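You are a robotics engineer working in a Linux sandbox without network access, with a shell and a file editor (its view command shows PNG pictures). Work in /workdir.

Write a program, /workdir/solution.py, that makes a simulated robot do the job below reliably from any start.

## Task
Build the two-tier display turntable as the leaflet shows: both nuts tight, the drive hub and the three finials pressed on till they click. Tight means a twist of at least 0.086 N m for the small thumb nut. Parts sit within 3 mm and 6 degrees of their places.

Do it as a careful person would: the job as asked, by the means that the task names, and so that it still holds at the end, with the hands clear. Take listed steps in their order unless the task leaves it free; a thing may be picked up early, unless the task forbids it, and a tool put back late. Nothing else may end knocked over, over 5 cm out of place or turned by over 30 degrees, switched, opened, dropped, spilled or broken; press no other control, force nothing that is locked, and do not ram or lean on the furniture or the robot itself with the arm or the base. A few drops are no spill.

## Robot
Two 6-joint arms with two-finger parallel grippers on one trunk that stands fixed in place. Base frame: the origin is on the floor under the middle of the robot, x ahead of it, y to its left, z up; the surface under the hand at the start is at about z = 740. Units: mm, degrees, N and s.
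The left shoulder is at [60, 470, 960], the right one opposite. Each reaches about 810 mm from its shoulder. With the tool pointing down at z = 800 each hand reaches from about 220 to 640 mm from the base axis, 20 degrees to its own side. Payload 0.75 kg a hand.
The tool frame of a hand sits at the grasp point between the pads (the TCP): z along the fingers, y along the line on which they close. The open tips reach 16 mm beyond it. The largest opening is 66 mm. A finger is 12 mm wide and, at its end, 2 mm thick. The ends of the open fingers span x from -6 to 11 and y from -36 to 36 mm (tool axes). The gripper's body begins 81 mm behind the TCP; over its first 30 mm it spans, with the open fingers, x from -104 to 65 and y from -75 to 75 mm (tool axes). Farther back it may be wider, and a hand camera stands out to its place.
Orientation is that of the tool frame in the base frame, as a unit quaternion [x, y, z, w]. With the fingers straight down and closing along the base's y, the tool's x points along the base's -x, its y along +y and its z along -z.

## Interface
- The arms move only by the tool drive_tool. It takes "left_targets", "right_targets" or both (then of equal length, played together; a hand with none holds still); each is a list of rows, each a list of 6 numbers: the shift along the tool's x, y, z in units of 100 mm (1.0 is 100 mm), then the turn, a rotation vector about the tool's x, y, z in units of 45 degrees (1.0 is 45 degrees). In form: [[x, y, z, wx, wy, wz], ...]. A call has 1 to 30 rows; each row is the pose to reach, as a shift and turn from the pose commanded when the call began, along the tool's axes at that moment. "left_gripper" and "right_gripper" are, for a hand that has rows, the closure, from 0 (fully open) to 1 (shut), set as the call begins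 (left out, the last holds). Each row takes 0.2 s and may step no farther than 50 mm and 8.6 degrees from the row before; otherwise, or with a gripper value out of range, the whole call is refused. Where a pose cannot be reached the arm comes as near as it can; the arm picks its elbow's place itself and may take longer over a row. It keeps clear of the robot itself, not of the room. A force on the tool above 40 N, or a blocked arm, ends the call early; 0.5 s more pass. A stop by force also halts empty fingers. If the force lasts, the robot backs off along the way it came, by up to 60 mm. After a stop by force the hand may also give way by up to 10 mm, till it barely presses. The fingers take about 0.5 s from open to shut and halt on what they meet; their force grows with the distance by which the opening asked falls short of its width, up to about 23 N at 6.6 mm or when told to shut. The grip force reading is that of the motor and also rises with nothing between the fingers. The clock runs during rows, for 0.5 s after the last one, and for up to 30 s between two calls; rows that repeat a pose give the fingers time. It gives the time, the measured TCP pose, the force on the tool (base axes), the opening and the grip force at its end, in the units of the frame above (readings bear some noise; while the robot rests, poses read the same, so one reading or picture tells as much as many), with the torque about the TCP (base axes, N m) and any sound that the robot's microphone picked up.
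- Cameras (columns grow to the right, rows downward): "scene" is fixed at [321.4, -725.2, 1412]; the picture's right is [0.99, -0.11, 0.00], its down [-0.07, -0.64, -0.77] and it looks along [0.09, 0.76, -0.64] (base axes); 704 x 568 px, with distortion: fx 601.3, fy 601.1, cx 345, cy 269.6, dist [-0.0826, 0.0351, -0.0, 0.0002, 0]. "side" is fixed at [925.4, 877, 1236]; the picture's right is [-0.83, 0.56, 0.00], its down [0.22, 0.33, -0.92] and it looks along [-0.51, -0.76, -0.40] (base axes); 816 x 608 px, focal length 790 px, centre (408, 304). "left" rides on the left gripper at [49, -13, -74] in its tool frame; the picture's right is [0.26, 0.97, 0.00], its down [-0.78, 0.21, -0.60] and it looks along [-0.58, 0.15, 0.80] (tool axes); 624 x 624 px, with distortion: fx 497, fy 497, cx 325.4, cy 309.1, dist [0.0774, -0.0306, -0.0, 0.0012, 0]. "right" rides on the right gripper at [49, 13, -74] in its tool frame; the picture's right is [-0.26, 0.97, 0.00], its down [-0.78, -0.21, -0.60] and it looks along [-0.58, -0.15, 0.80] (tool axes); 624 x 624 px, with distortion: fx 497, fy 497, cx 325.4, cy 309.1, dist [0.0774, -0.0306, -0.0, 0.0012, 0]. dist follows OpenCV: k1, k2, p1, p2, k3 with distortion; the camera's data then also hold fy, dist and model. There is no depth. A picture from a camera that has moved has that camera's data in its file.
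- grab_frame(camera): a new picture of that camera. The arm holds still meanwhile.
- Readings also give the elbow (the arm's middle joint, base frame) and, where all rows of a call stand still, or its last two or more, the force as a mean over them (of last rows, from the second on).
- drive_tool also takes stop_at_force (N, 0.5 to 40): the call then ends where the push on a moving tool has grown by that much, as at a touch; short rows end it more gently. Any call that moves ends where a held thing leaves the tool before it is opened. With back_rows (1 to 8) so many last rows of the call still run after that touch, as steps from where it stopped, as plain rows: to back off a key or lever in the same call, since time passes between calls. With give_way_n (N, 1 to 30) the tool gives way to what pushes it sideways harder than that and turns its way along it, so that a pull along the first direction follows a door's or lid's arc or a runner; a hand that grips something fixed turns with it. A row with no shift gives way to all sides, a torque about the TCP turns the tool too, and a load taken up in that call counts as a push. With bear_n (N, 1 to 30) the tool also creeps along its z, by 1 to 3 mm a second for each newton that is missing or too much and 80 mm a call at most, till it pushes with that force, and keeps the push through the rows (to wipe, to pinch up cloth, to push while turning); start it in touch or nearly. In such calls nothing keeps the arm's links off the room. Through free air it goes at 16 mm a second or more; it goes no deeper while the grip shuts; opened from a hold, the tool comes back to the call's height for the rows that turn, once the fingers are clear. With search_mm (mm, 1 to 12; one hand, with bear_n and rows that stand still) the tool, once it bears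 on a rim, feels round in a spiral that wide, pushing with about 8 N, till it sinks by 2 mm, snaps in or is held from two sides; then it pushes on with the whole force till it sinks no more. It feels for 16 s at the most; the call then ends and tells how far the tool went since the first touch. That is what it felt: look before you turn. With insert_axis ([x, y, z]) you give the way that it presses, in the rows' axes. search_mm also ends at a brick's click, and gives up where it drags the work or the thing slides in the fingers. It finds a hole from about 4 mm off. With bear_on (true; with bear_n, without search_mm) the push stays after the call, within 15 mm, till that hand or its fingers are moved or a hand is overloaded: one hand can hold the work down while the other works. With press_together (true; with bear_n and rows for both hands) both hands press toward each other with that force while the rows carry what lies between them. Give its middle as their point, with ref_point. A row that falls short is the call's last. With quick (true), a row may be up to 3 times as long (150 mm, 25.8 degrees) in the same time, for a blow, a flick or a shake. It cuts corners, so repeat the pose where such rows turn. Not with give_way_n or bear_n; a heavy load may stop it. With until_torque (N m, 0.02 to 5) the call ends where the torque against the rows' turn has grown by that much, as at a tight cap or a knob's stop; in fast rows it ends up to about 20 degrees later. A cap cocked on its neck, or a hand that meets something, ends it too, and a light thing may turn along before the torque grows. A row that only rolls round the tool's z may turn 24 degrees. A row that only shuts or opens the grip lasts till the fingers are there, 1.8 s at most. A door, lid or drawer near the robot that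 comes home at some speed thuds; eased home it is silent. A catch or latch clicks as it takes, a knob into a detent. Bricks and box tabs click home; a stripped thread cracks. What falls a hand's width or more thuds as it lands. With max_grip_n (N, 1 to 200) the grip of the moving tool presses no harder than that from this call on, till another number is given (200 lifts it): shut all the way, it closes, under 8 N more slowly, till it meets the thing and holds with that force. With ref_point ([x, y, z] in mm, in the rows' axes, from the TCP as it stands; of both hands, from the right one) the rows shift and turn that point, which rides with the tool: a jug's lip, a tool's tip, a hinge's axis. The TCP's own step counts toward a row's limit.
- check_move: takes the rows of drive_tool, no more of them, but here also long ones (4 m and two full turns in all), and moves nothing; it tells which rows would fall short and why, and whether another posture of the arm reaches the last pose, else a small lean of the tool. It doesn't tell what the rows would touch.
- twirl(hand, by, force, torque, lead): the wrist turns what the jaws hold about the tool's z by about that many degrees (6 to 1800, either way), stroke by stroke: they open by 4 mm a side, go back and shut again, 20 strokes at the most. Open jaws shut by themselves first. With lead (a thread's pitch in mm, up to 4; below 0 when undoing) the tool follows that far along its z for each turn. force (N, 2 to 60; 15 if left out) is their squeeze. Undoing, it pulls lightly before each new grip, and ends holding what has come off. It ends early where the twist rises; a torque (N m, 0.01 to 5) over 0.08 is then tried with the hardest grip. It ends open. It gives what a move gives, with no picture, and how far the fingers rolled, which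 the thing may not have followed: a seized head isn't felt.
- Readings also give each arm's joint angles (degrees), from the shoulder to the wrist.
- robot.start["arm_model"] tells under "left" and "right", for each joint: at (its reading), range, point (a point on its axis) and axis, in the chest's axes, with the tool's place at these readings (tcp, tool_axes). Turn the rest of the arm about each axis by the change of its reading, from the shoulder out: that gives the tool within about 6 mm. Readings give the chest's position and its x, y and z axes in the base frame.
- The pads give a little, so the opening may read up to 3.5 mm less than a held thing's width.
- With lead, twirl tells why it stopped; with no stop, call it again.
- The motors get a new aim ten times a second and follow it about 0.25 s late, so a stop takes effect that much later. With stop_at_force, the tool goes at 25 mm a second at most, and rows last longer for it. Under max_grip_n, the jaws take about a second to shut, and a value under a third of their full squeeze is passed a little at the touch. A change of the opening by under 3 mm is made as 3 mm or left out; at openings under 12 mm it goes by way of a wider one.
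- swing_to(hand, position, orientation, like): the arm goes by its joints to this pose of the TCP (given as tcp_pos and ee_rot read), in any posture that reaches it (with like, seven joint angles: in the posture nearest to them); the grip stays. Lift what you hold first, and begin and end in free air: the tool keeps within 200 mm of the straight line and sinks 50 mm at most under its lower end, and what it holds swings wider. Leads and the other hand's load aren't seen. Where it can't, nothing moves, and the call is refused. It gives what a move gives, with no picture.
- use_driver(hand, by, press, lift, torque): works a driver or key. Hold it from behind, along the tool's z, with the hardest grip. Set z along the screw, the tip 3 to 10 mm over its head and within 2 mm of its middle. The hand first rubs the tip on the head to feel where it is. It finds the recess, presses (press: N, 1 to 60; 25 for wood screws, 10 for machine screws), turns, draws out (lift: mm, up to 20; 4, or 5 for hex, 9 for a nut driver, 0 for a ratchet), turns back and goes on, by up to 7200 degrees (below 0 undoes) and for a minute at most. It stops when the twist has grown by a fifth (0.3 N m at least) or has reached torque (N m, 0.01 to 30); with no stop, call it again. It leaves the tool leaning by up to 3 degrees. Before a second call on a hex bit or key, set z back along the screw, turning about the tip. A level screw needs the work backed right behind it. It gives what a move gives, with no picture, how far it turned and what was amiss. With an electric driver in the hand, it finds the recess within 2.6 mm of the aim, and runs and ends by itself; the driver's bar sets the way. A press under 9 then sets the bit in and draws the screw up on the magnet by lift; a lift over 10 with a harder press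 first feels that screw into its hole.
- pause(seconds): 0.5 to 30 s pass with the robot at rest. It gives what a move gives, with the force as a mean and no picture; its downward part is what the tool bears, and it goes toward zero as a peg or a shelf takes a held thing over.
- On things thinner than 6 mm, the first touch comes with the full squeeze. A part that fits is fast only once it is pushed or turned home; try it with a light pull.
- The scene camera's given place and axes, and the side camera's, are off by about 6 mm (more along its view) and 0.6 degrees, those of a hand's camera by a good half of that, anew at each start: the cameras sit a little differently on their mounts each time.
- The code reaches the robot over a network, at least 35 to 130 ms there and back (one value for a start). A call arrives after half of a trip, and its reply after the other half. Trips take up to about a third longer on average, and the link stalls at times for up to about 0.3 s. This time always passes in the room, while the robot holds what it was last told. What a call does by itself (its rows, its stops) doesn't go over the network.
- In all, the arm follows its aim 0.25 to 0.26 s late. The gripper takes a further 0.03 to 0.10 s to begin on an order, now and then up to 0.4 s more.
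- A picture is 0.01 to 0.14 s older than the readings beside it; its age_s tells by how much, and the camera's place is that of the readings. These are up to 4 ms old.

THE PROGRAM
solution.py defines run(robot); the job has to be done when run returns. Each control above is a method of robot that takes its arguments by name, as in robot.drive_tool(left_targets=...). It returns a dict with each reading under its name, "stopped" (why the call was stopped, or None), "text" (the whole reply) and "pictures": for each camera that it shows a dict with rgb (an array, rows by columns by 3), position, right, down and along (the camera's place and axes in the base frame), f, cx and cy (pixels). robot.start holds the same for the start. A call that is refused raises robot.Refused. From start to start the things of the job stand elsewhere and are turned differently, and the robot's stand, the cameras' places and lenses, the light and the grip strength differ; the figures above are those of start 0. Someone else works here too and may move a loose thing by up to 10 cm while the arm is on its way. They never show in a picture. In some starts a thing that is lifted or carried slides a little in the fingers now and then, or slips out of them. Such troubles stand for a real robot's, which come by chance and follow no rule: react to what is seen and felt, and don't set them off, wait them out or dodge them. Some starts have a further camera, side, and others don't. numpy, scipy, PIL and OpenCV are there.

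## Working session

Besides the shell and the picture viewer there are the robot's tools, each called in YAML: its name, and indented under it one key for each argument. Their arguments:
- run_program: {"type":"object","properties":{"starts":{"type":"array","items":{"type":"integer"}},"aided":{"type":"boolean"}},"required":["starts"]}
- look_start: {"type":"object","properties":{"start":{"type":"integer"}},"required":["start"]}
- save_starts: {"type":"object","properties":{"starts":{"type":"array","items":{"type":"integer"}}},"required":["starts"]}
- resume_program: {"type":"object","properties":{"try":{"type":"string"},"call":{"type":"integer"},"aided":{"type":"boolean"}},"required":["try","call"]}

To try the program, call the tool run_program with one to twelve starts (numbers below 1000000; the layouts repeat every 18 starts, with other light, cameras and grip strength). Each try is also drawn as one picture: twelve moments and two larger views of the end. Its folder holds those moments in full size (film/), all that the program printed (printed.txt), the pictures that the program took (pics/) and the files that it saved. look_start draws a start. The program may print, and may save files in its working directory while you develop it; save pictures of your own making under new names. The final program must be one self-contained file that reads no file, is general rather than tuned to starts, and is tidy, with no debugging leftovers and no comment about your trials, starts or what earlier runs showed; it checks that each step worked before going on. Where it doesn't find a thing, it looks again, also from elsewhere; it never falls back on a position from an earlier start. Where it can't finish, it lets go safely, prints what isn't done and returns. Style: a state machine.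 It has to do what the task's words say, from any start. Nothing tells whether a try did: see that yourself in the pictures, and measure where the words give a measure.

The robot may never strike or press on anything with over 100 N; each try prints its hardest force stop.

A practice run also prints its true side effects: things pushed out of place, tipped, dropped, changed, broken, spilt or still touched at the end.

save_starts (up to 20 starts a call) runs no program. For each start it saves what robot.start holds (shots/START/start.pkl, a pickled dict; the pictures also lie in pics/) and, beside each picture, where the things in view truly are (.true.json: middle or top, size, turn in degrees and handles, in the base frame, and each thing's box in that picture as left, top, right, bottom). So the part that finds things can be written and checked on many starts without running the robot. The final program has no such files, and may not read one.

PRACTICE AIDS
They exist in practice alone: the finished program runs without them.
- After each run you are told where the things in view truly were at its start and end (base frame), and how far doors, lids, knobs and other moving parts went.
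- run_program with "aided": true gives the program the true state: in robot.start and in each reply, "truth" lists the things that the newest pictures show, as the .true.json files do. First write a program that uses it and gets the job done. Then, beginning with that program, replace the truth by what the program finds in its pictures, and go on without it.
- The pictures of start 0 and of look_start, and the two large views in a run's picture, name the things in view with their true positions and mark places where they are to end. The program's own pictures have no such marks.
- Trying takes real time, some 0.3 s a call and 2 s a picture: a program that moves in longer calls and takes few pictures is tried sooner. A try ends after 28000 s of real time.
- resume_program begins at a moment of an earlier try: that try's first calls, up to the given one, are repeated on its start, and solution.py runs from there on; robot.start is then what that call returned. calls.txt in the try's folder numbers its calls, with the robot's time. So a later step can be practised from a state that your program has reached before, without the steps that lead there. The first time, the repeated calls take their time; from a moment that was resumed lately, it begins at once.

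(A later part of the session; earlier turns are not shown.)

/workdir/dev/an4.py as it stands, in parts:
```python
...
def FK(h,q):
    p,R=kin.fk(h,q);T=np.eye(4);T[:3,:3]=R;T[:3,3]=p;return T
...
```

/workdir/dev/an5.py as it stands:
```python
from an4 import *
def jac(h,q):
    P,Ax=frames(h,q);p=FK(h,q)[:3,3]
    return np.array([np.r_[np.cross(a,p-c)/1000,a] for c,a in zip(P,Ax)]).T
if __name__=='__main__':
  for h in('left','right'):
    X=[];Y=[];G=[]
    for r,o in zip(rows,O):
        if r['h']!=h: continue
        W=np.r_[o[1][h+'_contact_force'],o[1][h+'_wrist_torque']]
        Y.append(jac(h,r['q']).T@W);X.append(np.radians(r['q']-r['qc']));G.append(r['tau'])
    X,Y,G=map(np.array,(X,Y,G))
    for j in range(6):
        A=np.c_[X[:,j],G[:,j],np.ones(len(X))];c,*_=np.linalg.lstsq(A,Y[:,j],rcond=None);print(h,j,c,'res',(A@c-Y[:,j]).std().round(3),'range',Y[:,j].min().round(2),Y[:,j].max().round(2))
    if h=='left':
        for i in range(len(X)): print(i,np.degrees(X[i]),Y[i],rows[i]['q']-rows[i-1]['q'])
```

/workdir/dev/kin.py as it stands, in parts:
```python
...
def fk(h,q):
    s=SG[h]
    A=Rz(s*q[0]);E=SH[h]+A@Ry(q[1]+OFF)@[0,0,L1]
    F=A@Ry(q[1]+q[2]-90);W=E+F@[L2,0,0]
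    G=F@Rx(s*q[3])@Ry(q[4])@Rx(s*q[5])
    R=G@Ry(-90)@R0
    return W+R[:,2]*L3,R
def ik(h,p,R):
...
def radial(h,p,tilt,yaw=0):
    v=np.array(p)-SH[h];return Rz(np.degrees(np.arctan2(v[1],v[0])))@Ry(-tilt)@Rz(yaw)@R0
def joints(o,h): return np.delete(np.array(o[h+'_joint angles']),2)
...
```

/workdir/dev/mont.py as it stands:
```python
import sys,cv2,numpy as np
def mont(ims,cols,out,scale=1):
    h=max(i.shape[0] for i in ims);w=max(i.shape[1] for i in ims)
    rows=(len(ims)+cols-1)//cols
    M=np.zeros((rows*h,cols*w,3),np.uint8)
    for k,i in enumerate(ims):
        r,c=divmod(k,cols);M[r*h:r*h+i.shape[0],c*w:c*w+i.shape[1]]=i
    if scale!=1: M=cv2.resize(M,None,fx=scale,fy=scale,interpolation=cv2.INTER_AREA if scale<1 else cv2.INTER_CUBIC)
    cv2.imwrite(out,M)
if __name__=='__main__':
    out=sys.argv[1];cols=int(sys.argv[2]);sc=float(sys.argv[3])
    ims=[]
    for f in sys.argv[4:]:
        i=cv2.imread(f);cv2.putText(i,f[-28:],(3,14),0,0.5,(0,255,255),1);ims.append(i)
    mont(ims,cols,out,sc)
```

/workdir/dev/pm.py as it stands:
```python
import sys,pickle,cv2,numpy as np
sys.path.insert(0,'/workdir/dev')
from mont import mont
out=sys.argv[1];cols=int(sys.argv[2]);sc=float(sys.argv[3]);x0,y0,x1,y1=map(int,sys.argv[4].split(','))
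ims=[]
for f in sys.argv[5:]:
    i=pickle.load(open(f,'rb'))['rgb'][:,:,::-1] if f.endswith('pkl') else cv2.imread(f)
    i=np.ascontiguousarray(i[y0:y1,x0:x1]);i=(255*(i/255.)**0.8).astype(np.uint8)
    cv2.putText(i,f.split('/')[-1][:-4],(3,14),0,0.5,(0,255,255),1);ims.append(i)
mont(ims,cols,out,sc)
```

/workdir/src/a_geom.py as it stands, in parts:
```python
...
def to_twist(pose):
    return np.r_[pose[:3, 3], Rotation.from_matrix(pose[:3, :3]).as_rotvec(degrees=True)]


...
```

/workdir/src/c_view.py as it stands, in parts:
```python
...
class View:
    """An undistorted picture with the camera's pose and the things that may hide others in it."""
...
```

```bash
cd /workdir; python dev/pm.py dev/v/a.png 3 1 0,0,624,624 runs/008_start1/leaf_*.pkl; cat > dev/an6.py <<'E'
from an5 import *
log=pk('runs/008_start1/log.pkl')
def est(o,h='left'):
    q=kin.joints(o,h);T=np.eye(4);T[:3,:3]=Rotation.from_quat(o[h+'_ee_rot']).as_matrix();T[:3,3]=o[h+'_tcp_pos']
    F=FK(h,q);e=np.r_[T[:3,3]-F[:3,3],to_twist(T@inv(F))[3:]];J=jac(h,q);J[:3]*=1000*np.pi/180
    w=np.r_[[1/0.15]*3,[1/0.08]*3,[1/0.05]*6]
    return q+np.linalg.lstsq(np.r_[J,np.eye(6)]*w[:,None],np.r_[e,np.zeros(6)]*w,rcond=None)[0]
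if __name__=='__main__':
    prev=None
    for i,(tag,qc,o) in enumerate(log[:58]):
        q=est(o);print(f'{tag:5s} {o["t"]:5.1f} dcmd',qc-(log[i-1][1] if i else qc),'dq',q-(prev if i else q),'q-cmd',q-qc);prev=q
E
python dev/an6.py
```

```text
swing   1.5 dcmd [0. 0. 0. 0. 0. 0.] dq [0. 0. 0. 0. 0. 0.] q-cmd [0.12 0.34 0.7  0.01 0.34 0.41]
pause   2.6 dcmd [0. 0. 0. 0. 0. 0.] dq [-0.01  0.09 -0.16 -0.01 -0.06 -0.29] q-cmd [0.12 0.43 0.54 0.   0.28 0.12]
pause   3.7 dcmd [0. 0. 0. 0. 0. 0.] dq [0. 0. 0. 0. 0. 0.] q-cmd [0.12 0.43 0.54 0.   0.28 0.12]
pause   5.3 dcmd [0. 0. 0. 0. 0. 0.] dq [0. 0. 0. 0. 0. 0.] q-cmd [0.12 0.43 0.54 0.   0.28 0.12]
pause   7.8 dcmd [0. 0. 0. 0. 0. 0.] dq [0. 0. 0. 0. 0. 0.] q-cmd [0.12 0.43 0.54 0.   0.28 0.12]
go1     8.8 dcmd [0.15 0.45 0.35 0.4  0.25 0.4 ] dq [-0.    0.53  0.01  0.4  -0.02  0.07] q-cmd [-0.04  0.51  0.2  -0.    0.01 -0.2 ]
go1     9.6 dcmd [0.15 0.45 0.35 0.4  0.25 0.4 ] dq [ 0.02  0.68 -0.06  0.4   0.25  0.41] q-cmd [-0.16  0.74 -0.21 -0.    0.01 -0.19]
go1    10.3 dcmd [0.15 0.45 0.35 0.4  0.25 0.4 ] dq [0.16 0.43 0.01 0.31 0.55 0.54] q-cmd [-0.16  0.72 -0.55 -0.1   0.31 -0.05]
go1    11.2 dcmd [0.15 0.45 0.35 0.4  0.25 0.4 ] dq [0.14 0.35 0.22 0.44 0.11 0.15] q-cmd [-0.17  0.62 -0.68 -0.06  0.17 -0.3 ]
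go1    12.0 dcmd [0.15 0.45 0.35 0.4  0.25 0.4 ] dq [0.16 0.55 0.13 0.35 0.41 0.51] q-cmd [-0.16  0.72 -0.9  -0.11  0.34 -0.19]
go1    12.8 dcmd [0.15 0.45 0.35 0.4  0.25 0.4 ] dq [ 0.23  0.13  1.06  0.42 -0.13  0.59] q-cmd [-0.08  0.4  -0.19 -0.09 -0.04  0.  ]
go1    13.6 dcmd [-0.15 -0.45 -0.35 -0.4  -0.25 -0.4 ] dq [ 0.03  0.02  0.15 -0.31 -0.16 -0.19] q-cmd [0.1  0.87 0.31 0.   0.05 0.22]
go1    14.4 dcmd [-0.15 -0.45 -0.35 -0.4  -0.25 -0.4 ] dq [-0.02 -0.01 -0.93 -0.29  0.18 -0.5 ] q-cmd [ 0.23  1.3  -0.27  0.11  0.48  0.11]
go1    15.3 dcmd [-0.15 -0.45 -0.35 -0.4  -0.25 -0.4 ] dq [-0.35  0.02 -0.42 -0.22 -0.03 -0.69] q-cmd [ 0.02  1.78 -0.34  0.29  0.7  -0.17]
go1    16.1 dcmd [-0.15 -0.45 -0.35 -0.4  -0.25 -0.4 ] dq [-0.06 -0.02 -0.2  -0.7  -0.49 -0.04] q-cmd [ 0.11  2.21 -0.19 -0.01  0.45  0.19]
go1    17.0 dcmd [-0.15 -0.45 -0.35 -0.4  -0.25 -0.4 ] dq [-0.21 -0.01 -0.71 -0.2   0.19 -0.57] q-cmd [ 0.05  2.65 -0.55  0.19  0.9   0.01]
go1    17.8 dcmd [-0.15 -0.45 -0.35 -0.4  -0.25 -0.4 ] dq [-0.05 -0.03  0.   -0.5  -0.47 -0.4 ] q-cmd [ 0.16  3.07 -0.2   0.09  0.67  0.01]
go1    18.6 dcmd [-0.15 -0.45 -0.35 -0.4  -0.25 -0.4 ] dq [-0.09 -0.44 -0.21 -0.4  -0.44  0.  ] q-cmd [ 0.21  3.08 -0.06  0.09  0.49  0.42]
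go1    19.4 dcmd [-0.15 -0.45 -0.35 -0.4  -0.25 -0.4 ] dq [-0.18 -0.   -0.9  -0.42  0.1  -0.62] q-cmd [ 0.18  3.53 -0.61  0.07  0.84  0.2 ]
go1    20.2 dcmd [-0.15 -0.45 -0.35 -0.4  -0.25 -0.4 ] dq [-0.11 -0.51 -0.18 -0.34 -0.49 -0.47] q-cmd [ 0.22  3.47 -0.44  0.13  0.59  0.13]
go1    21.0 dcmd [-0.15 -0.45 -0.35 -0.4  -0.25 -0.4 ] dq [-0.15 -0.82 -0.02 -0.35 -0.5  -0.62] q-cmd [ 0.22  3.1  -0.11  0.18  0.34 -0.09]
go1    21.9 dcmd [-0.15 -0.45 -0.35 -0.4  -0.25 -0.4 ] dq [-0.23 -0.26 -0.34 -0.28 -0.06 -0.09] q-cmd [ 0.14  3.29 -0.1   0.3   0.53  0.22]
go1    22.7 dcmd [-0.15 -0.45 -0.35 -0.4  -0.25 -0.4 ] dq [-0.32 -0.71 -0.03 -0.31 -0.83 -0.71] q-cmd [-0.02  3.03  0.22  0.39 -0.05 -0.1 ]
go1    23.5 dcmd [0.15 0.45 0.35 0.4  0.25 0.4 ] dq [ 0.05 -0.01  0.   -0.18  0.21  0.52] q-cmd [-0.12  2.57 -0.13 -0.19 -0.1   0.02]
go1    24.3 dcmd [0.15 0.45 0.35 0.4  0.25 0.4 ] dq [ 0.   -0.01  0.8   0.62  0.01  0.  ] q-cmd [-0.27  2.11  0.32  0.03 -0.33 -0.38]
go1    25.2 dcmd [0.15 0.45 0.35 0.4  0.25 0.4 ] dq [ 0.27 -0.01  0.89  0.07 -0.01  0.79] q-cmd [-0.15  1.65  0.86 -0.29 -0.59  0.02]
go1    26.0 dcmd [0.15 0.45 0.35 0.4  0.25 0.4 ] dq [ 0.04  0.01  0.09  0.6   0.4  -0.  ] q-cmd [-0.25  1.21  0.61 -0.09 -0.44 -0.38]
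go1    26.8 dcmd [0.15 0.45 0.35 0.4  0.25 0.4 ] dq [ 0.05 -0.02  0.17  0.51  0.38  0.41] q-cmd [-0.35  0.74  0.43  0.02 -0.31 -0.37]
go1    27.7 dcmd [0.15 0.45 0.35 0.4  0.25 0.4 ] dq [ 0.18 -0.01  0.25  0.38  0.43  0.49] q-cmd [-0.32  0.28  0.33  0.   -0.13 -0.29]
go2    28.7 dcmd [ 0.02  2.03 -1.25  1.79 -0.47 -0.31] dq [ 0.22  2.13 -1.12  1.51 -0.02 -0.01] q-cmd [-0.11  0.39  0.46 -0.28  0.32  0.01]
pause  29.8 dcmd [0. 0. 0. 0. 0. 0.] dq [ 0.01  0.03 -0.08  0.    0.01  0.  ] q-cmd [-0.1   0.41  0.38 -0.28  0.34  0.01]
pause  31.9 dcmd [0. 0. 0. 0. 0. 0.] dq [0. 0. 0. 0. 0. 0.] q-cmd [-0.1   0.41  0.38 -0.28  0.34  0.01]
go5    33.5 dcmd [-0.15 -1.8  -0.41 -0.78  0.57 -0.37] dq [ 0.    0.01 -0.52 -0.12  0.39 -0.52] q-cmd [ 0.06  2.23  0.27  0.38  0.16 -0.14]
pause  34.6 dcmd [0. 0. 0. 0. 0. 0.] dq [0. 0. 0. 0. 0. 0.] q-cmd [ 0.06  2.23  0.27  0.38  0.16 -0.14]
go2    35.6 dcmd [ 0.57 -1.11  1.49 -2.48 -0.34 -0.51] dq [ 0.4  -0.43  0.99 -2.79 -0.21 -0.17] q-cmd [-0.11  2.9  -0.23  0.07  0.29  0.19]
pause  36.7 dcmd [0. 0. 0. 0. 0. 0.] dq [-0.01 -0.02  0.06 -0.03 -0.03  0.  ] q-cmd [-0.12  2.88 -0.18  0.03  0.26  0.19]
go2    37.7 dcmd [-0.06 -0.1   0.11  3.39  1.4   2.09] dq [ 0.01 -0.09  0.15  3.12  1.32  1.59] q-cmd [-0.05  2.9  -0.13 -0.23  0.19 -0.3 ]
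pause  38.8 dcmd [0. 0. 0. 0. 0. 0.] dq [-0.01 -0.06  0.09  0.13 -0.    0.02] q-cmd [-0.06  2.84 -0.05 -0.1   0.19 -0.28]
go2    39.8 dcmd [-0.31 -0.02 -1.14 -0.04 -1.11 -2.44] dq [-0.08 -0.03 -0.52 -0.03 -0.8  -1.94] q-cmd [ 0.17  2.83  0.57 -0.08  0.51  0.22]
pause  40.9 dcmd [0. 0. 0. 0. 0. 0.] dq [-0.03  0.   -0.09  0.02 -0.   -0.08] q-cmd [ 0.15  2.83  0.49 -0.06  0.51  0.14]
pause  43.0 dcmd [0. 0. 0. 0. 0. 0.] dq [0. 0. 0. 0. 0. 0.] q-cmd [ 0.15  2.83  0.49 -0.06  0.51  0.14]
go2    44.0 dcmd [ 0.35  1.51  2.65 -3.72  0.03  1.37] dq [ 0.01 -0.    2.02 -3.41 -0.28  0.92] q-cmd [-0.19  1.32 -0.14  0.25  0.2  -0.32]
pause  45.1 dcmd [0. 0. 0. 0. 0. 0.] dq [ 0.02 -0.    0.01 -0.11  0.01  0.08] q-cmd [-0.18  1.32 -0.13  0.15  0.21 -0.23]
go2    46.1 dcmd [-1.07  0.13 -0.23  2.21 -0.67  1.52] dq [-0.66 -0.02  0.01  1.83 -0.29  1.51] q-cmd [ 0.24  1.17  0.1  -0.24  0.59 -0.24]
pause  47.2 dcmd [0. 0. 0. 0. 0. 0.] dq [-0.01  0.   -0.01  0.07 -0.01 -0.01] q-cmd [ 0.22  1.18  0.09 -0.17  0.58 -0.25]
go2    48.2 dcmd [ 0.67  0.5  -2.47  0.91  1.06 -0.21] dq [ 0.38 -0.01 -2.13  0.71  0.65  0.1 ] q-cmd [-0.07  0.67  0.42 -0.37  0.17  0.07]
pause  49.3 dcmd [0. 0. 0. 0. 0. 0.] dq [ 0.    0.01 -0.07  0.    0.03  0.  ] q-cmd [-0.07  0.68  0.36 -0.37  0.2   0.07]
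go5    50.9 dcmd [-0.48  0.22  0.15 -2.95  0.43  0.3 ] dq [-0.21  0.29 -0.31 -2.17  0.41  0.01] q-cmd [ 0.2   0.74 -0.1   0.41  0.18 -0.22]
pause  52.0 dcmd [0. 0. 0. 0. 0. 0.] dq [-0.01  0.   -0.01 -0.   -0.01 -0.  ] q-cmd [ 0.2   0.75 -0.11  0.4   0.18 -0.22]
pause  54.0 dcmd [0. 0. 0. 0. 0. 0.] dq [0. 0. 0. 0. 0. 0.] q-cmd [ 0.2   0.75 -0.11  0.4   0.18 -0.22]
go5    55.6 dcmd [ 0.42 -2.38 -0.64  2.26 -0.34 -0.1 ] dq [ 0.01 -0.   -0.21  1.87 -0.21  0.06] q-cmd [-0.21  3.12  0.33  0.02  0.3  -0.05]
pause  56.7 dcmd [0. 0. 0. 0. 0. 0.] dq [ 0.   -0.    0.    0.02 -0.11 -0.  ] q-cmd [-0.21  3.12  0.33  0.04  0.2  -0.05]
go2    57.7 dcmd [-0.29 -0.26  2.21  0.64  0.61 -2.74] dq [-0.11 -0.47  1.91  0.69  0.3  -2.57] q-cmd [-0.03  2.91  0.03  0.09 -0.12  0.12]
pause  58.8 dcmd [0. 0. 0. 0. 0. 0.] dq [-0.   -0.04  0.08 -0.   -0.01 -0.  ] q-cmd [-0.04  2.88  0.1   0.09 -0.13  0.12]
go2    59.8 dcmd [ 0.92  0.93 -0.17 -3.12 -0.73  3.07] dq [ 0.64  0.01 -0.25 -3.02  0.06  2.39] q-cmd [-0.31  1.95  0.02  0.19  0.65 -0.57]
pause  60.9 dcmd [0. 0. 0. 0. 0. 0.] dq [ 0.01  0.   -0.01 -0.08 -0.02  0.01] q-cmd [-0.31  1.95  0.02  0.11  0.63 -0.56]
go5    62.5 dcmd [-0.1   2.08  0.25  0.88  0.24 -2.83] dq [ 0.03  1.02 -0.02  0.68  0.07 -2.21] q-cmd [-0.18  0.89 -0.25 -0.09  0.46  0.06]
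pause  63.6 dcmd [0. 0. 0. 0. 0. 0.] dq [ 0.    0.04  0.01  0.01  0.   -0.  ] q-cmd [-0.17  0.93 -0.25 -0.08  0.47  0.06]
```

View /workdir/dev/v/a.png

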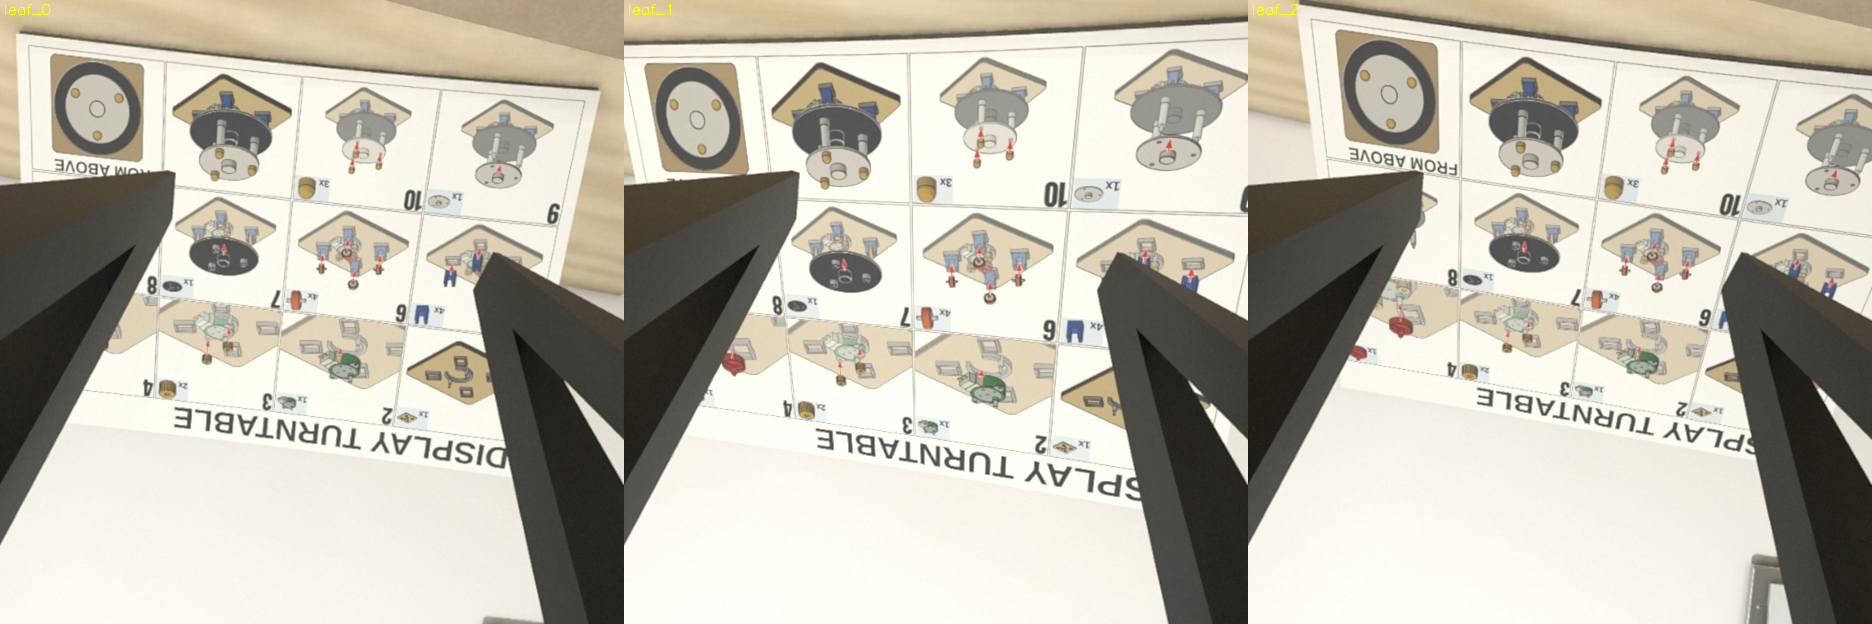

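```bash
cd /workdir; cat > dev/an7.py <<'E'
from an6 import *
Q=np.array([est(o) for t,q,o in log]);C=np.array([q for t,q,o in log]);tags=[t for t,q,o in log]
n=len(log)//2
for a,b in((0,n),(n,2*n)):
    idx=[i for i in range(a+1,b) if tags[i].startswith('go')]
    end=[i+1 if i+1<b and tags[i+1]=='pause' else i for i in idx]
    prev=Q[np.array(idx)-1];new=Q[end];c=C[idx]
    def pred(x): return np.clip(prev,c+x[:6]-x[6:],c+x[:6]+x[6:])
    s=least_squares(lambda x:(pred(x)-new).ravel(),np.r_[0,1.8,0,0,0,0,.1,1,.2,.1,.1,.1]);print('centre',s.x[:6],'half',s.x[6:]);r=new-pred(s.x)
    print('res',r.std(0));print(np.corrcoef(r.T))
    E=np.array([jac('left',q)@np.radians(d)*1000 for q,d in zip(new,r)])[:,:3]@kin.Rz(-C[a][0])
    print('cart res (radial,tangential,z)',E.std(0),np.abs(E).max(0))
    print('after-call drift',np.abs(np.array([jac('left',Q[i])[:3]@np.radians(Q[j]-Q[i])*1000 for i,j in zip(idx,end) if j>i])).mean(0))
for i in range(n,n+30): print(f'{tags[i]:5s} dcmd',C[i]-C[i-1],'dq',Q[i]-Q[i-1],'q-cmd',Q[i]-C[i])
j=pk('runs/008_start1/leaf_0.pkl');v=View(j)
j2=pk('runs/008_start1/leaf_1.pkl');v2=View(j2)
cv2.imwrite('dev/v/a.png',cv2.resize(v2.rgb[30:440,:][::-1,::-1,::-1],None,fx=2.8,fy=2.8,interpolation=cv2.INTER_CUBIC).clip(0,255).astype(np.uint8))
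E
python dev/an7.py
```

```text
centre [-0.01  1.87 -0.03  0.04  0.25 -0.05] half [0.16 1.26 0.23 0.12 0.29 0.15]
res [0.08 0.15 0.37 0.12 0.24 0.15]
[[ 1.    0.2   0.05 -0.37  0.09  0.49]
 [ 0.2   1.   -0.45  0.11  0.31 -0.06]
 [ 0.05 -0.45  1.   -0.14 -0.73  0.21]
 [-0.37  0.11 -0.14  1.   -0.05 -0.44]
 [ 0.09  0.31 -0.73 -0.05  1.   -0.06]
 [ 0.49 -0.06  0.21 -0.44 -0.06  1.  ]]
cart res (radial,tangential,z) [1.26 0.7  1.74] [2.7  1.75 4.5 ]
after-call drift [0.23 0.19 0.17]
centre [ 0.    0.86  0.29 -0.    0.09 -0.03] half [0.15 0.92 0.3  0.11 0.2  0.15]
res [0.1  0.1  0.16 0.14 0.21 0.2 ]
[[ 1.   -0.18 -0.15 -0.22  0.01  0.64]
 [-0.18  1.   -0.11 -0.05 -0.25  0.1 ]
 [-0.15 -0.11  1.    0.02 -0.7  -0.07]
 [-0.22 -0.05  0.02  1.    0.15 -0.35]
 [ 0.01 -0.25 -0.7   0.15  1.   -0.22]
 [ 0.64  0.1  -0.07 -0.35 -0.22  1.  ]]
cart res (radial,tangential,z) [0.77 0.57 0.76] [2.03 1.35 1.64]
after-call drift [0.3  0.34 0.25]
swing dcmd [-14.5  -42.37  68.75   1.69 -27.21   1.15] dq [-14.16 -41.77  69.01   1.41 -27.74   0.91] q-cmd [ 0.1   1.85 -0.21 -0.08  0.28 -0.17]
pause dcmd [0. 0. 0. 0. 0. 0.] dq [ 0.01 -0.06  0.11  0.   -0.1   0.  ] q-cmd [ 0.11  1.79 -0.1  -0.08  0.18 -0.17]
pause dcmd [0. 0. 0. 0. 0. 0.] dq [0. 0. 0. 0. 0. 0.] q-cmd [ 0.11  1.79 -0.1  -0.08  0.18 -0.17]
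pause dcmd [0. 0. 0. 0. 0. 0.] dq [0. 0. 0. 0. 0. 0.] q-cmd [ 0.11  1.79 -0.1  -0.08  0.18 -0.17]
pause dcmd [0. 0. 0. 0. 0. 0.] dq [0. 0. 0. 0. 0. 0.] q-cmd [ 0.11  1.79 -0.1  -0.08  0.18 -0.17]
go1   dcmd [0.15 0.45 0.35 0.4  0.25 0.4 ] dq [ 0.01 -0.03  0.29  0.3   0.01  0.47] q-cmd [-0.03  1.32 -0.16 -0.18 -0.06 -0.1 ]
go1   dcmd [0.15 0.45 0.35 0.4  0.25 0.4 ] dq [0.02 0.01 0.13 0.58 0.71 0.1 ] q-cmd [-0.16  0.88 -0.38 -0.    0.4  -0.39]
go1   dcmd [0.15 0.45 0.35 0.4  0.25 0.4 ] dq [ 0.12 -0.01  0.61 -0.02  0.03  0.6 ] q-cmd [-0.2   0.42 -0.12 -0.42  0.18 -0.2 ]
go1   dcmd [0.15 0.45 0.35 0.4  0.25 0.4 ] dq [ 0.37 -0.01  0.28  0.55  0.25  0.52] q-cmd [ 0.02 -0.04 -0.2  -0.27  0.18 -0.07]
go1   dcmd [0.15 0.45 0.35 0.4  0.25 0.4 ] dq [0.1  0.28 0.37 0.65 0.48 0.18] q-cmd [-0.03 -0.22 -0.18 -0.02  0.4  -0.3 ]
go1   dcmd [0.15 0.45 0.35 0.4  0.25 0.4 ] dq [ 0.15  0.41  0.52  0.42 -0.06  0.51] q-cmd [-0.03 -0.26 -0.    0.    0.09 -0.18]
go1   dcmd [-0.15 -0.45 -0.35 -0.4  -0.25 -0.4 ] dq [ 0.02  0.02 -0.01 -0.39  0.   -0.02] q-cmd [0.14 0.21 0.34 0.01 0.34 0.19]
go1   dcmd [-0.15 -0.45 -0.35 -0.4  -0.25 -0.4 ] dq [-0.17 -0.   -0.38 -0.48 -0.02 -0.58] q-cmd [ 0.12  0.66  0.3  -0.07  0.58  0.01]
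go1   dcmd [-0.15 -0.45 -0.35 -0.4  -0.25 -0.4 ] dq [-0.16  0.07 -0.23 -0.15 -0.33 -0.51] q-cmd [ 0.11  1.18  0.42  0.18  0.5  -0.1 ]
go1   dcmd [-0.15 -0.45 -0.35 -0.4  -0.25 -0.4 ] dq [-0.08 -0.05 -0.4  -0.6  -0.2  -0.11] q-cmd [ 0.18  1.58  0.37 -0.02  0.55  0.2 ]
go1   dcmd [-0.15 -0.45 -0.35 -0.4  -0.25 -0.4 ] dq [-0.03 -0.19 -0.21 -0.47 -0.57 -0.27] q-cmd [ 0.3   1.84  0.51 -0.09  0.22  0.33]
go1   dcmd [-0.15 -0.45 -0.35 -0.4  -0.25 -0.4 ] dq [-0.18 -0.54 -0.21 -0.4  -0.1  -0.32] q-cmd [ 0.27  1.74  0.65 -0.09  0.37  0.4 ]
go1   dcmd [-0.15 -0.45 -0.35 -0.4  -0.25 -0.4 ] dq [-0.28 -0.56 -0.25 -0.09 -0.41 -0.59] q-cmd [0.14 1.63 0.75 0.22 0.22 0.22]
go1   dcmd [-0.15 -0.45 -0.35 -0.4  -0.25 -0.4 ] dq [-0.19 -0.31 -0.5  -0.43 -0.09 -0.43] q-cmd [0.1  1.77 0.59 0.19 0.38 0.19]
go1   dcmd [-0.15 -0.45 -0.35 -0.4  -0.25 -0.4 ] dq [-0.09 -0.31 -0.52 -0.38 -0.19 -0.38] q-cmd [0.16 1.91 0.42 0.21 0.44 0.22]
go1   dcmd [-0.15 -0.45 -0.35 -0.4  -0.25 -0.4 ] dq [-0.32 -0.45 -0.39 -0.41 -0.2  -0.72] q-cmd [-0.01  1.91  0.38  0.2   0.49 -0.11]
go1   dcmd [-0.15 -0.45 -0.35 -0.4  -0.25 -0.4 ] dq [-0.08 -0.56 -0.13 -0.3  -0.22 -0.39] q-cmd [ 0.07  1.79  0.6   0.3   0.52 -0.09]
go1   dcmd [-0.15 -0.45 -0.35 -0.4  -0.25 -0.4 ] dq [-0.02 -0.53 -0.31 -0.78 -0.54 -0.29] q-cmd [ 0.19  1.71  0.64 -0.07  0.23  0.02]
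go1   dcmd [0.15 0.45 0.35 0.4  0.25 0.4 ] dq [-0.1  -0.   -0.03  0.66 -0.17 -0.12] q-cmd [-0.06  1.26  0.26  0.19 -0.19 -0.5 ]
go1   dcmd [0.15 0.45 0.35 0.4  0.25 0.4 ] dq [ 0.01 -0.03  0.19  0.11  0.23  0.4 ] q-cmd [-0.2   0.78  0.11 -0.11 -0.21 -0.49]
go1   dcmd [0.15 0.45 0.35 0.4  0.25 0.4 ] dq [0.11 0.01 0.39 0.4  0.28 0.38] q-cmd [-0.24  0.33  0.14 -0.11 -0.18 -0.52]
go1   dcmd [0.15 0.45 0.35 0.4  0.25 0.4 ] dq [ 0.17 -0.01  0.41  0.22  0.3   0.54] q-cmd [-0.22 -0.13  0.2  -0.29 -0.13 -0.38]
go1   dcmd [0.15 0.45 0.35 0.4  0.25 0.4 ] dq [0.11 0.42 0.25 0.78 0.51 0.37] q-cmd [-0.26 -0.16  0.1   0.09  0.14 -0.4 ]
go1   dcmd [0.15 0.45 0.35 0.4  0.25 0.4 ] dq [0.23 0.55 0.23 0.1  0.09 0.68] q-cmd [-0.17 -0.06 -0.01 -0.21 -0.02 -0.12]
go5   dcmd [-0.55  0.03  1.   -0.82  0.67  0.1 ] dq [-0.14  0.31  0.85 -0.59  0.39  0.43] q-cmd [ 0.24  0.22 -0.16  0.03 -0.3   0.2 ]
```

View /workdir/dev/v/a.png

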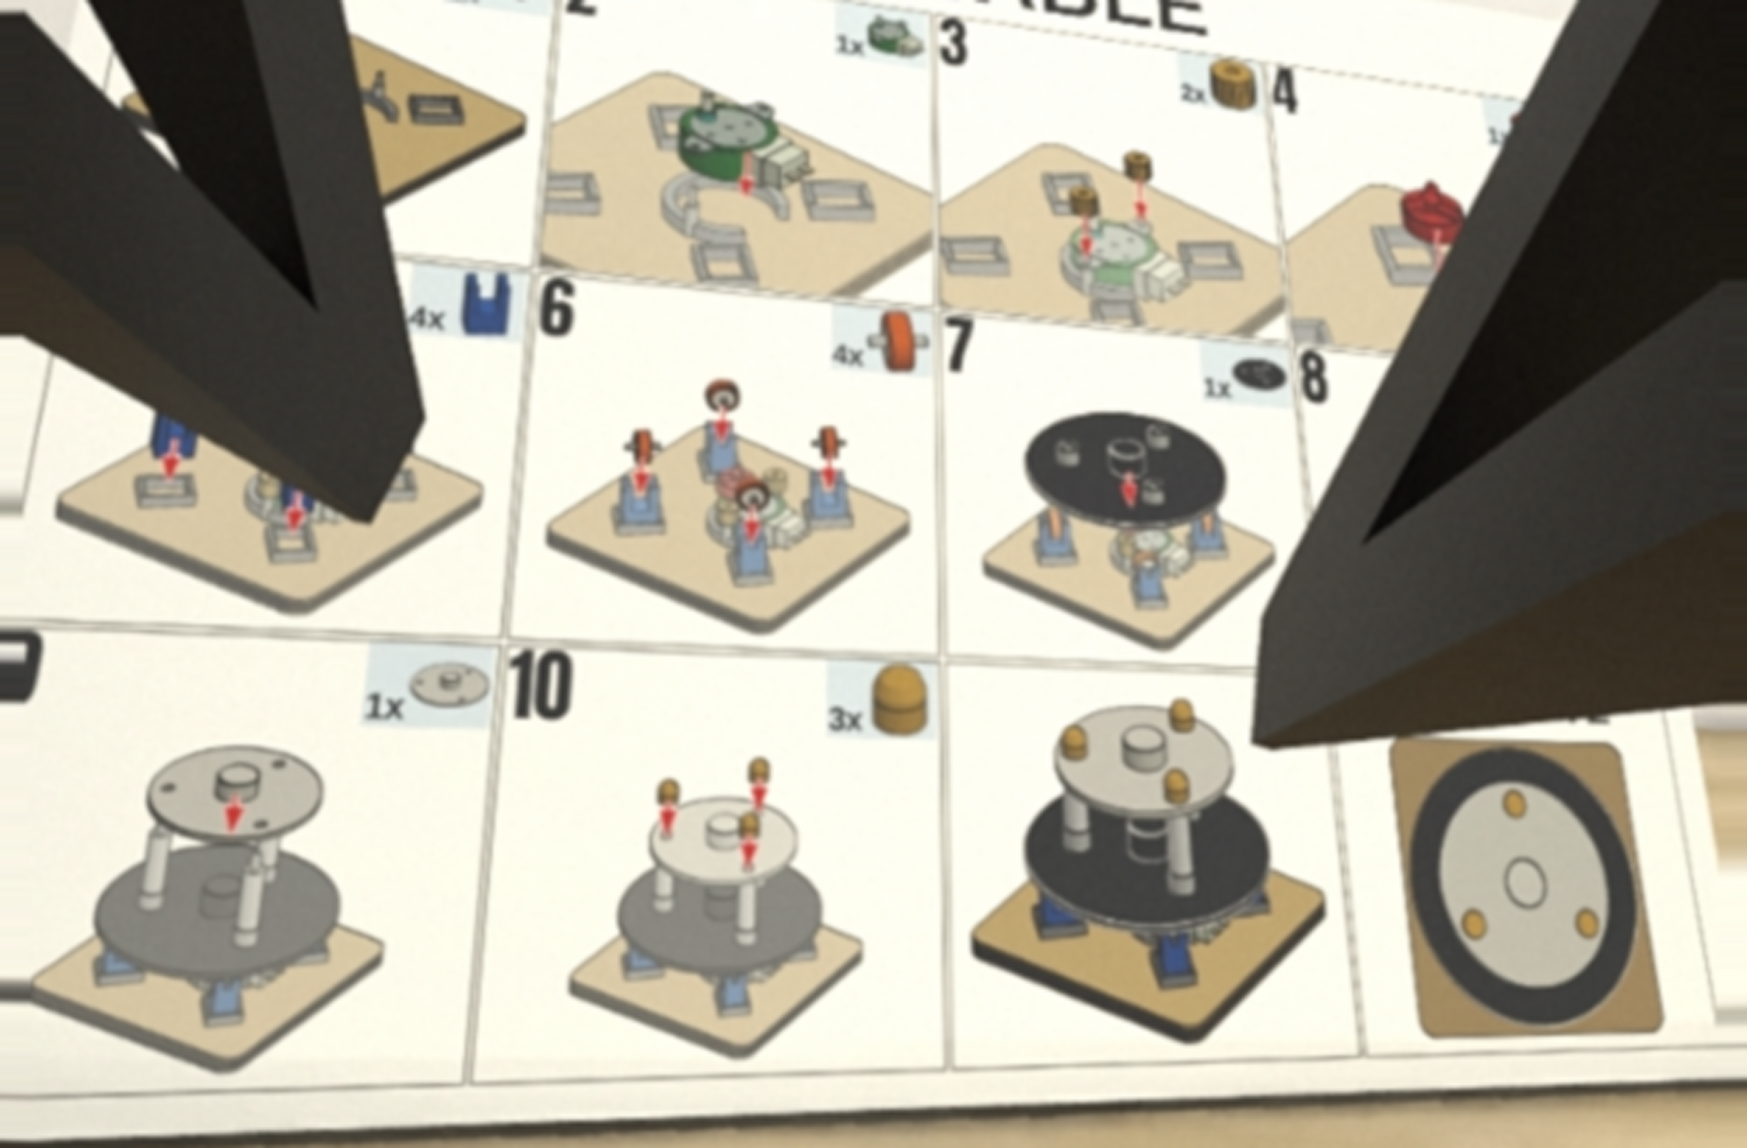

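```bash
cd /workdir; head -17 runs/007_start1/printed.txt; head -c 1500 runs/008_start1/calls.txt; python - <<'E'
import sys;sys.path.insert(0,'dev')
from an6 import *
print(log[6][2]['text']);print(log[6][2].keys())
E
```

```text
move l [560. 250. 960.] d 473 err [-1.3  1.5  5. ] [-0.6  0.1  0. ] dq [-0.29 -0.77  0.15  1.05  0.18 -0.79] F [-3.2, 0.6, 2.9] None 2.6
move l [560. 250. 960.] d 473 err [-1.3  1.5  4.7] [-0.5  0.1  0.1] dq [-0.25 -0.71  0.13  0.9   0.24 -0.67] F [-4.7, 1.0, 2.7] None 4.2
move l [560. 250. 960.] d 473 err [0.  1.2 5.5] [-0.7 -0.3  0. ] dq [-0.31 -0.72  0.12  0.81 -0.19 -0.6 ] F [-0.7, 0.4, 4.3] None 6.1
move l [560. 250. 960.] d 473 err [0.2 1.5 5.6] [-0.7 -0.3 -0.1] dq [-0.38 -0.73  0.12  0.9  -0.22 -0.82] F [-3.0, 2.4, 1.7] None 8.4
move l [560. 250. 960.] d 473 err [-0.2  1.8  4.6] [-0.8 -0.2 -0.1] dq [-0.45 -0.76  0.32  1.1  -0.4  -0.95] F [-4.4, 1.8, 1.3] None 10.3
move l [560. 250. 960.] d 473 err [-0.1  2.   4.7] [-0.7 -0.1 -0.1] dq [-0.45 -0.69  0.16  1.13 -0.16 -1.04] F [-2.9, 1.4, 1.8] None 12.3
move l [560. 250. 960.] d 473 err [0.3 2.5 4.8] [-0.5 -0.2 -0.2] dq [-0.49 -0.69  0.18  0.95 -0.22 -1.07] F [-1.6, 1.3, 2.0] None 14.2
move l [560. 250. 960.] d 473 err [-0.3  1.9  4.6] [-0.8 -0.  -0.2] dq [-0.49 -0.74  0.24  1.34 -0.27 -1.29] F [-4.9, 3.4, 0.3] None 16.1
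move r [ 560. -300.  960.] d 452 err [0.4 2.3 0.1] [ 0.1  0.4 -0.2] dq [ 0.22  0.39 -0.79  0.37  0.85  0.02] F [6.0, 3.3, 3.4] None 18.1
move r [ 560. -300.  960.] d 452 err [ 0.5  1.9 -0.5] [ 0.1  0.2 -0.1] dq [ 0.15  0.29 -0.42  0.24  0.28  0.05] F [5.9, 3.3, 3.4] None 19.7
move r [ 560. -300.  960.] d 452 err [ 0.1  1.5 -0.8] [ 0.1  0.3 -0.2] dq [ 0.16  0.3  -0.43  0.19  0.49  0.17] F [-2.2, -0.8, -1.9] None 21.6
move r [ 560. -300.  960.] d 452 err [ 0.2  1.6 -0.7] [ 0.   0.3 -0.1] dq [ 0.15  0.31 -0.47  0.25  0.49  0.  ] F [5.7, 3.8, 2.3] None 23.5
move r [ 560. -300.  960.] d 452 err [ 0.3  1.7 -0.7] [ 0.   0.3 -0.1] dq [ 0.16  0.34 -0.5   0.25  0.5   0.  ] F [6.2, 2.8, 2.0] None 25.2
move r [ 560. -300.  960.] d 452 err [ 0.4  1.8 -0.6] [ 0.1  0.2 -0.1] dq [ 0.14  0.28 -0.38  0.23  0.25  0.05] F [6.0, 3.5, 1.8] None 27.1
move r [ 560. -300.  960.] d 452 err [ 0.5  1.9 -0.5] [ 0.1  0.2 -0.1] dq [ 0.15  0.29 -0.42  0.24  0.28  0.05] F [6.4, 3.7, 2.3] None 29.0
move r [ 560. -300.  960.] d 452 err [ 0.6  2.  -0.4] [ 0.1  0.2 -0.1] dq [ 0.15  0.31 -0.47  0.25  0.31  0.04] F [5.9, 3.0, 2.1] None 30.9
move r [420. -80. 950.] d 447 err [ 0.1 -4.2  1.7] [-0.3 -0.5 -0.6] dq [-0.2  -0.88  0.85 -0.45 -0.57  0.21] F [-10.1, -7.0, 0.0] None 34.2
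1 1.5 s swing_to
2 2.6 s pause
3 3.7 s pause
4 5.3 s pause
5 7.8 s pause
6 8.8 s drive_tool
7 9.6 s drive_tool
8 10.3 s drive_tool
9 11.2 s drive_tool
10 12.0 s drive_tool
11 12.8 s drive_tool
12 13.6 s drive_tool
13 14.4 s drive_tool
14 15.3 s drive_tool
15 16.1 s drive_tool
16 17.0 s drive_tool
17 17.8 s drive_tool
18 18.6 s drive_tool
19 19.4 s drive_tool
20 20.2 s drive_tool
21 21.0 s drive_tool
22 21.9 s drive_tool
23 22.7 s drive_tool
24 23.5 s drive_tool
25 24.3 s drive_tool
26 25.2 s drive_tool
27 26.0 s drive_tool
28 26.8 s drive_tool
29 27.7 s drive_tool
30 28.7 s drive_tool
31 29.8 s pause
32 31.9 s pause
33 33.5 s drive_tool
34 34.6 s pause
35 35.6 s drive_tool
36 36.7 s pause
37 37.7 s drive_tool
38 38.8 s pause
39 39.8 s drive_tool
40 40.9 s pause
41 43.0 s pause
42 44.0 s drive_tool
43 45.1 s pause
44 46.1 s drive_tool
45 47.2 s pause
46 48.2 s drive_tool
47 49.3 s pause
48 50.9 s drive_tool
49 52.0 s pause
50 54.0 s pause
51 55.6 s drive_tool
52 56.7 s pause
53 57.7 s drive_tool
54 58.8 s pause
55 59.8 s drive_tool
56 60.9 s pause
57 62.5 s drive_tool
58 63.6 s pause
59 65.7 s pause
60 67.5 s drive_tool
61 68.6 s pause
62 69.6 s drive_tool
63 70.7 s pause
64 71.7 s drive_tool
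65 72.8 s pause
66 74.0 s drive_tool
67 75.1 s pause
68 77.2 s pause
69 78.3 s drive_tool
70 79.4 s pause
71 80.5 s drive_tool
72 81.6 s pause
73 82.6 s drive_tool
74 83.7 s pause
75 85.4 s drive_tool
76 86.5 s pause
77 88.6 s pause
78 89.6 s drive_tool
79 90.7 s pause
80 92.8 s swing_to
t: 9.6
left_tcp_pos: [461.9, 111.8, 842.1]
left_ee_rot: [0.347, 0.938, 0.002, -0.023]
left_contact_force: [-7.6, 7.0, 2.0]
left_wrist_torque: [-0.15, -0.24, -0.04]
left_grip_width: 65.9
left_grip_force: 0.0
left_joint angles: [41.4, 46.5, 0.0, 59.3, 0.8, 76.9, 0.6]
left_elbow: [253.9, 299.0, 1122.9]
right_tcp_pos: [445.4, -263.7, 989.2]
right_ee_rot: [-0.002, 1.0, -0.004, -0.005]
right_contact_force: [-2.5, -2.8, -2.2]
right_wrist_torque: [0.21, -0.23, 0.01]
right_grip_width: 65.9
right_grip_force: 0.0
right_joint angles: [28.2, 16.6, 0.0, 81.3, -0.1, 82.9, 28.0]
right_elbow: [186.0, -402.0, 1230.1]
left joints allow a turn about the tool's z of: [170.0, -170.0]
chest position: [0.1, -0.0, 959.8]
chest axes: [[1.0, 0.0, 0.0], [0.0, 1.0, 0.0], [0.0, 0.0, 1.0]]
dict_keys(['stopped', 'text', 't', 'left_tcp_pos', 'left_ee_rot', 'left_contact_force', 'left_wrist_torque', 'left_grip_width', 'left_grip_force', 'left_joint angles', 'left_elbow', 'right_tcp_pos', 'right_ee_rot', 'right_contact_force', 'right_wrist_torque', 'right_grip_width', 'right_grip_force', 'right_joint angles', 'right_elbow', "left joints allow a turn about the tool's z of", 'chest position', 'chest axes'])
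```

```bash
cd /workdir; cat > solution.py <<'E'
import sys; sys.path.insert(0,'/workdir/dev')
from kin import *
def run(robot):
    log=[]
    def rec(o,tag,q):
        log.append((tag,np.array(q),{k:v for k,v in o.items() if k not in('pictures',)}))
    P=np.array([470,110,860.]);R=radial('left',P,0)
    o=robot.swing_to(hand='left',position=list(P),orientation=list(Rot.from_matrix(R).as_quat()))
    q0=ik('left',P,R);rec(o,'swing',q0);p=P;q=q0.copy()
    def go(qn,n=1,tag='go',hold=0,**kw):
        nonlocal p,R,q
        pn,Rn=fk('left',qn);d=R.T@(pn-p);w=Rot.from_matrix(R.T@Rn).as_rotvec(degrees=True)
        o=robot.drive_tool(left_targets=[list(d*min(1,(i+1)/n)/100)+list(w*min(1,(i+1)/n)/45) for i in range(n+hold)],**kw);p,R,q=pn,Rn,qn;rec(o,tag,q)
    for i in range(12): go(q0,1,'zero')
    D=np.array([1,3.5,-2,1,-1.5,1.])
    for i in range(8): go(q0-D,2,'A',1);go(q0,2,'B',1)
    for i in range(5): go(q0-D,10,'As',1);go(q0,10,'Bs',1)
    for i in range(5): go(q0-D,3,'Af',1,stop_at_force=40);go(q0,3,'Bf',1,stop_at_force=40)
    for i in range(24): go(q0+[0,0,0,0,0,0.1*i],1,'roll')
    pickle.dump(log,open('log.pkl','wb'))
E
```

```text
(no output)
```

run_program:
  starts: [1]

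```text
start 1: the program ran to its end; ended at 97 s after 73 calls; force stops 0; side effects: none; picture: runs/009_start1/film.png
truly, at the start (base frame, mm): green gear motor middle [310.0, 14.0, 767.0], turned 179.0 degrees; roller bracket middle [357.0, 77.0, 766.0], turned 162.0 degrees; orange roller middle [365.0, -65.0, 762.0], turned 6.0 degrees; roller bracket middle [295.0, 329.0, 766.0], turned -164.0 degrees; orange roller middle [365.0, -123.0, 762.0], turned 6.0 degrees; roller bracket middle [296.0, 425.0, 766.0], turned -82.0 degrees; orange roller middle [365.0, -181.0, 762.0], turned 6.0 degrees; roller bracket middle [344.0, 252.0, 766.0], turned -143.0 degrees; orange roller middle [365.0, -239.0, 762.0], turned 6.0 degrees; black platter middle [517.0, 432.0, 767.0], turned -13.0 degrees; pillar middle [505.0, -60.0, 788.0], turned -90.0 degrees; pillar middle [505.0, -110.0, 788.0], turned -90.0 degrees; pillar middle [505.0, -160.0, 788.0], turned -90.0 degrees; white upper tier middle [595.0, -220.0, 771.0], turned -90.0 degrees; small thumb nut middle [436.0, -326.0, 755.0], turned -45.0 degrees; small thumb nut middle [543.0, -317.0, 755.0], turned -23.0 degrees
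truly, at the end (base frame, mm): green gear motor middle [310.0, 14.0, 767.0], turned 179.0 degrees; roller bracket middle [357.0, 77.0, 766.0], turned 162.0 degrees; orange roller middle [365.0, -65.0, 762.0], turned 6.0 degrees; roller bracket middle [295.0, 329.0, 766.0], turned -164.0 degrees; orange roller middle [365.0, -123.0, 762.0], turned 6.0 degrees; roller bracket middle [296.0, 425.0, 766.0], turned -82.0 degrees; orange roller middle [365.0, -181.0, 762.0], turned 6.0 degrees; roller bracket middle [344.0, 252.0, 766.0], turned -143.0 degrees; orange roller middle [365.0, -239.0, 762.0], turned 6.0 degrees; black platter middle [517.0, 432.0, 767.0], turned -13.0 degrees; pillar middle [505.0, -60.0, 788.0], turned -90.0 degrees; pillar middle [505.0, -110.0, 788.0], turned -90.0 degrees; pillar middle [505.0, -160.0, 788.0], turned -90.0 degrees; white upper tier middle [595.0, -220.0, 771.0], turned -90.0 degrees; small thumb nut middle [436.0, -326.0, 755.0], turned -45.0 degrees; small thumb nut middle [543.0, -317.0, 755.0], turned -23.0 degrees
```

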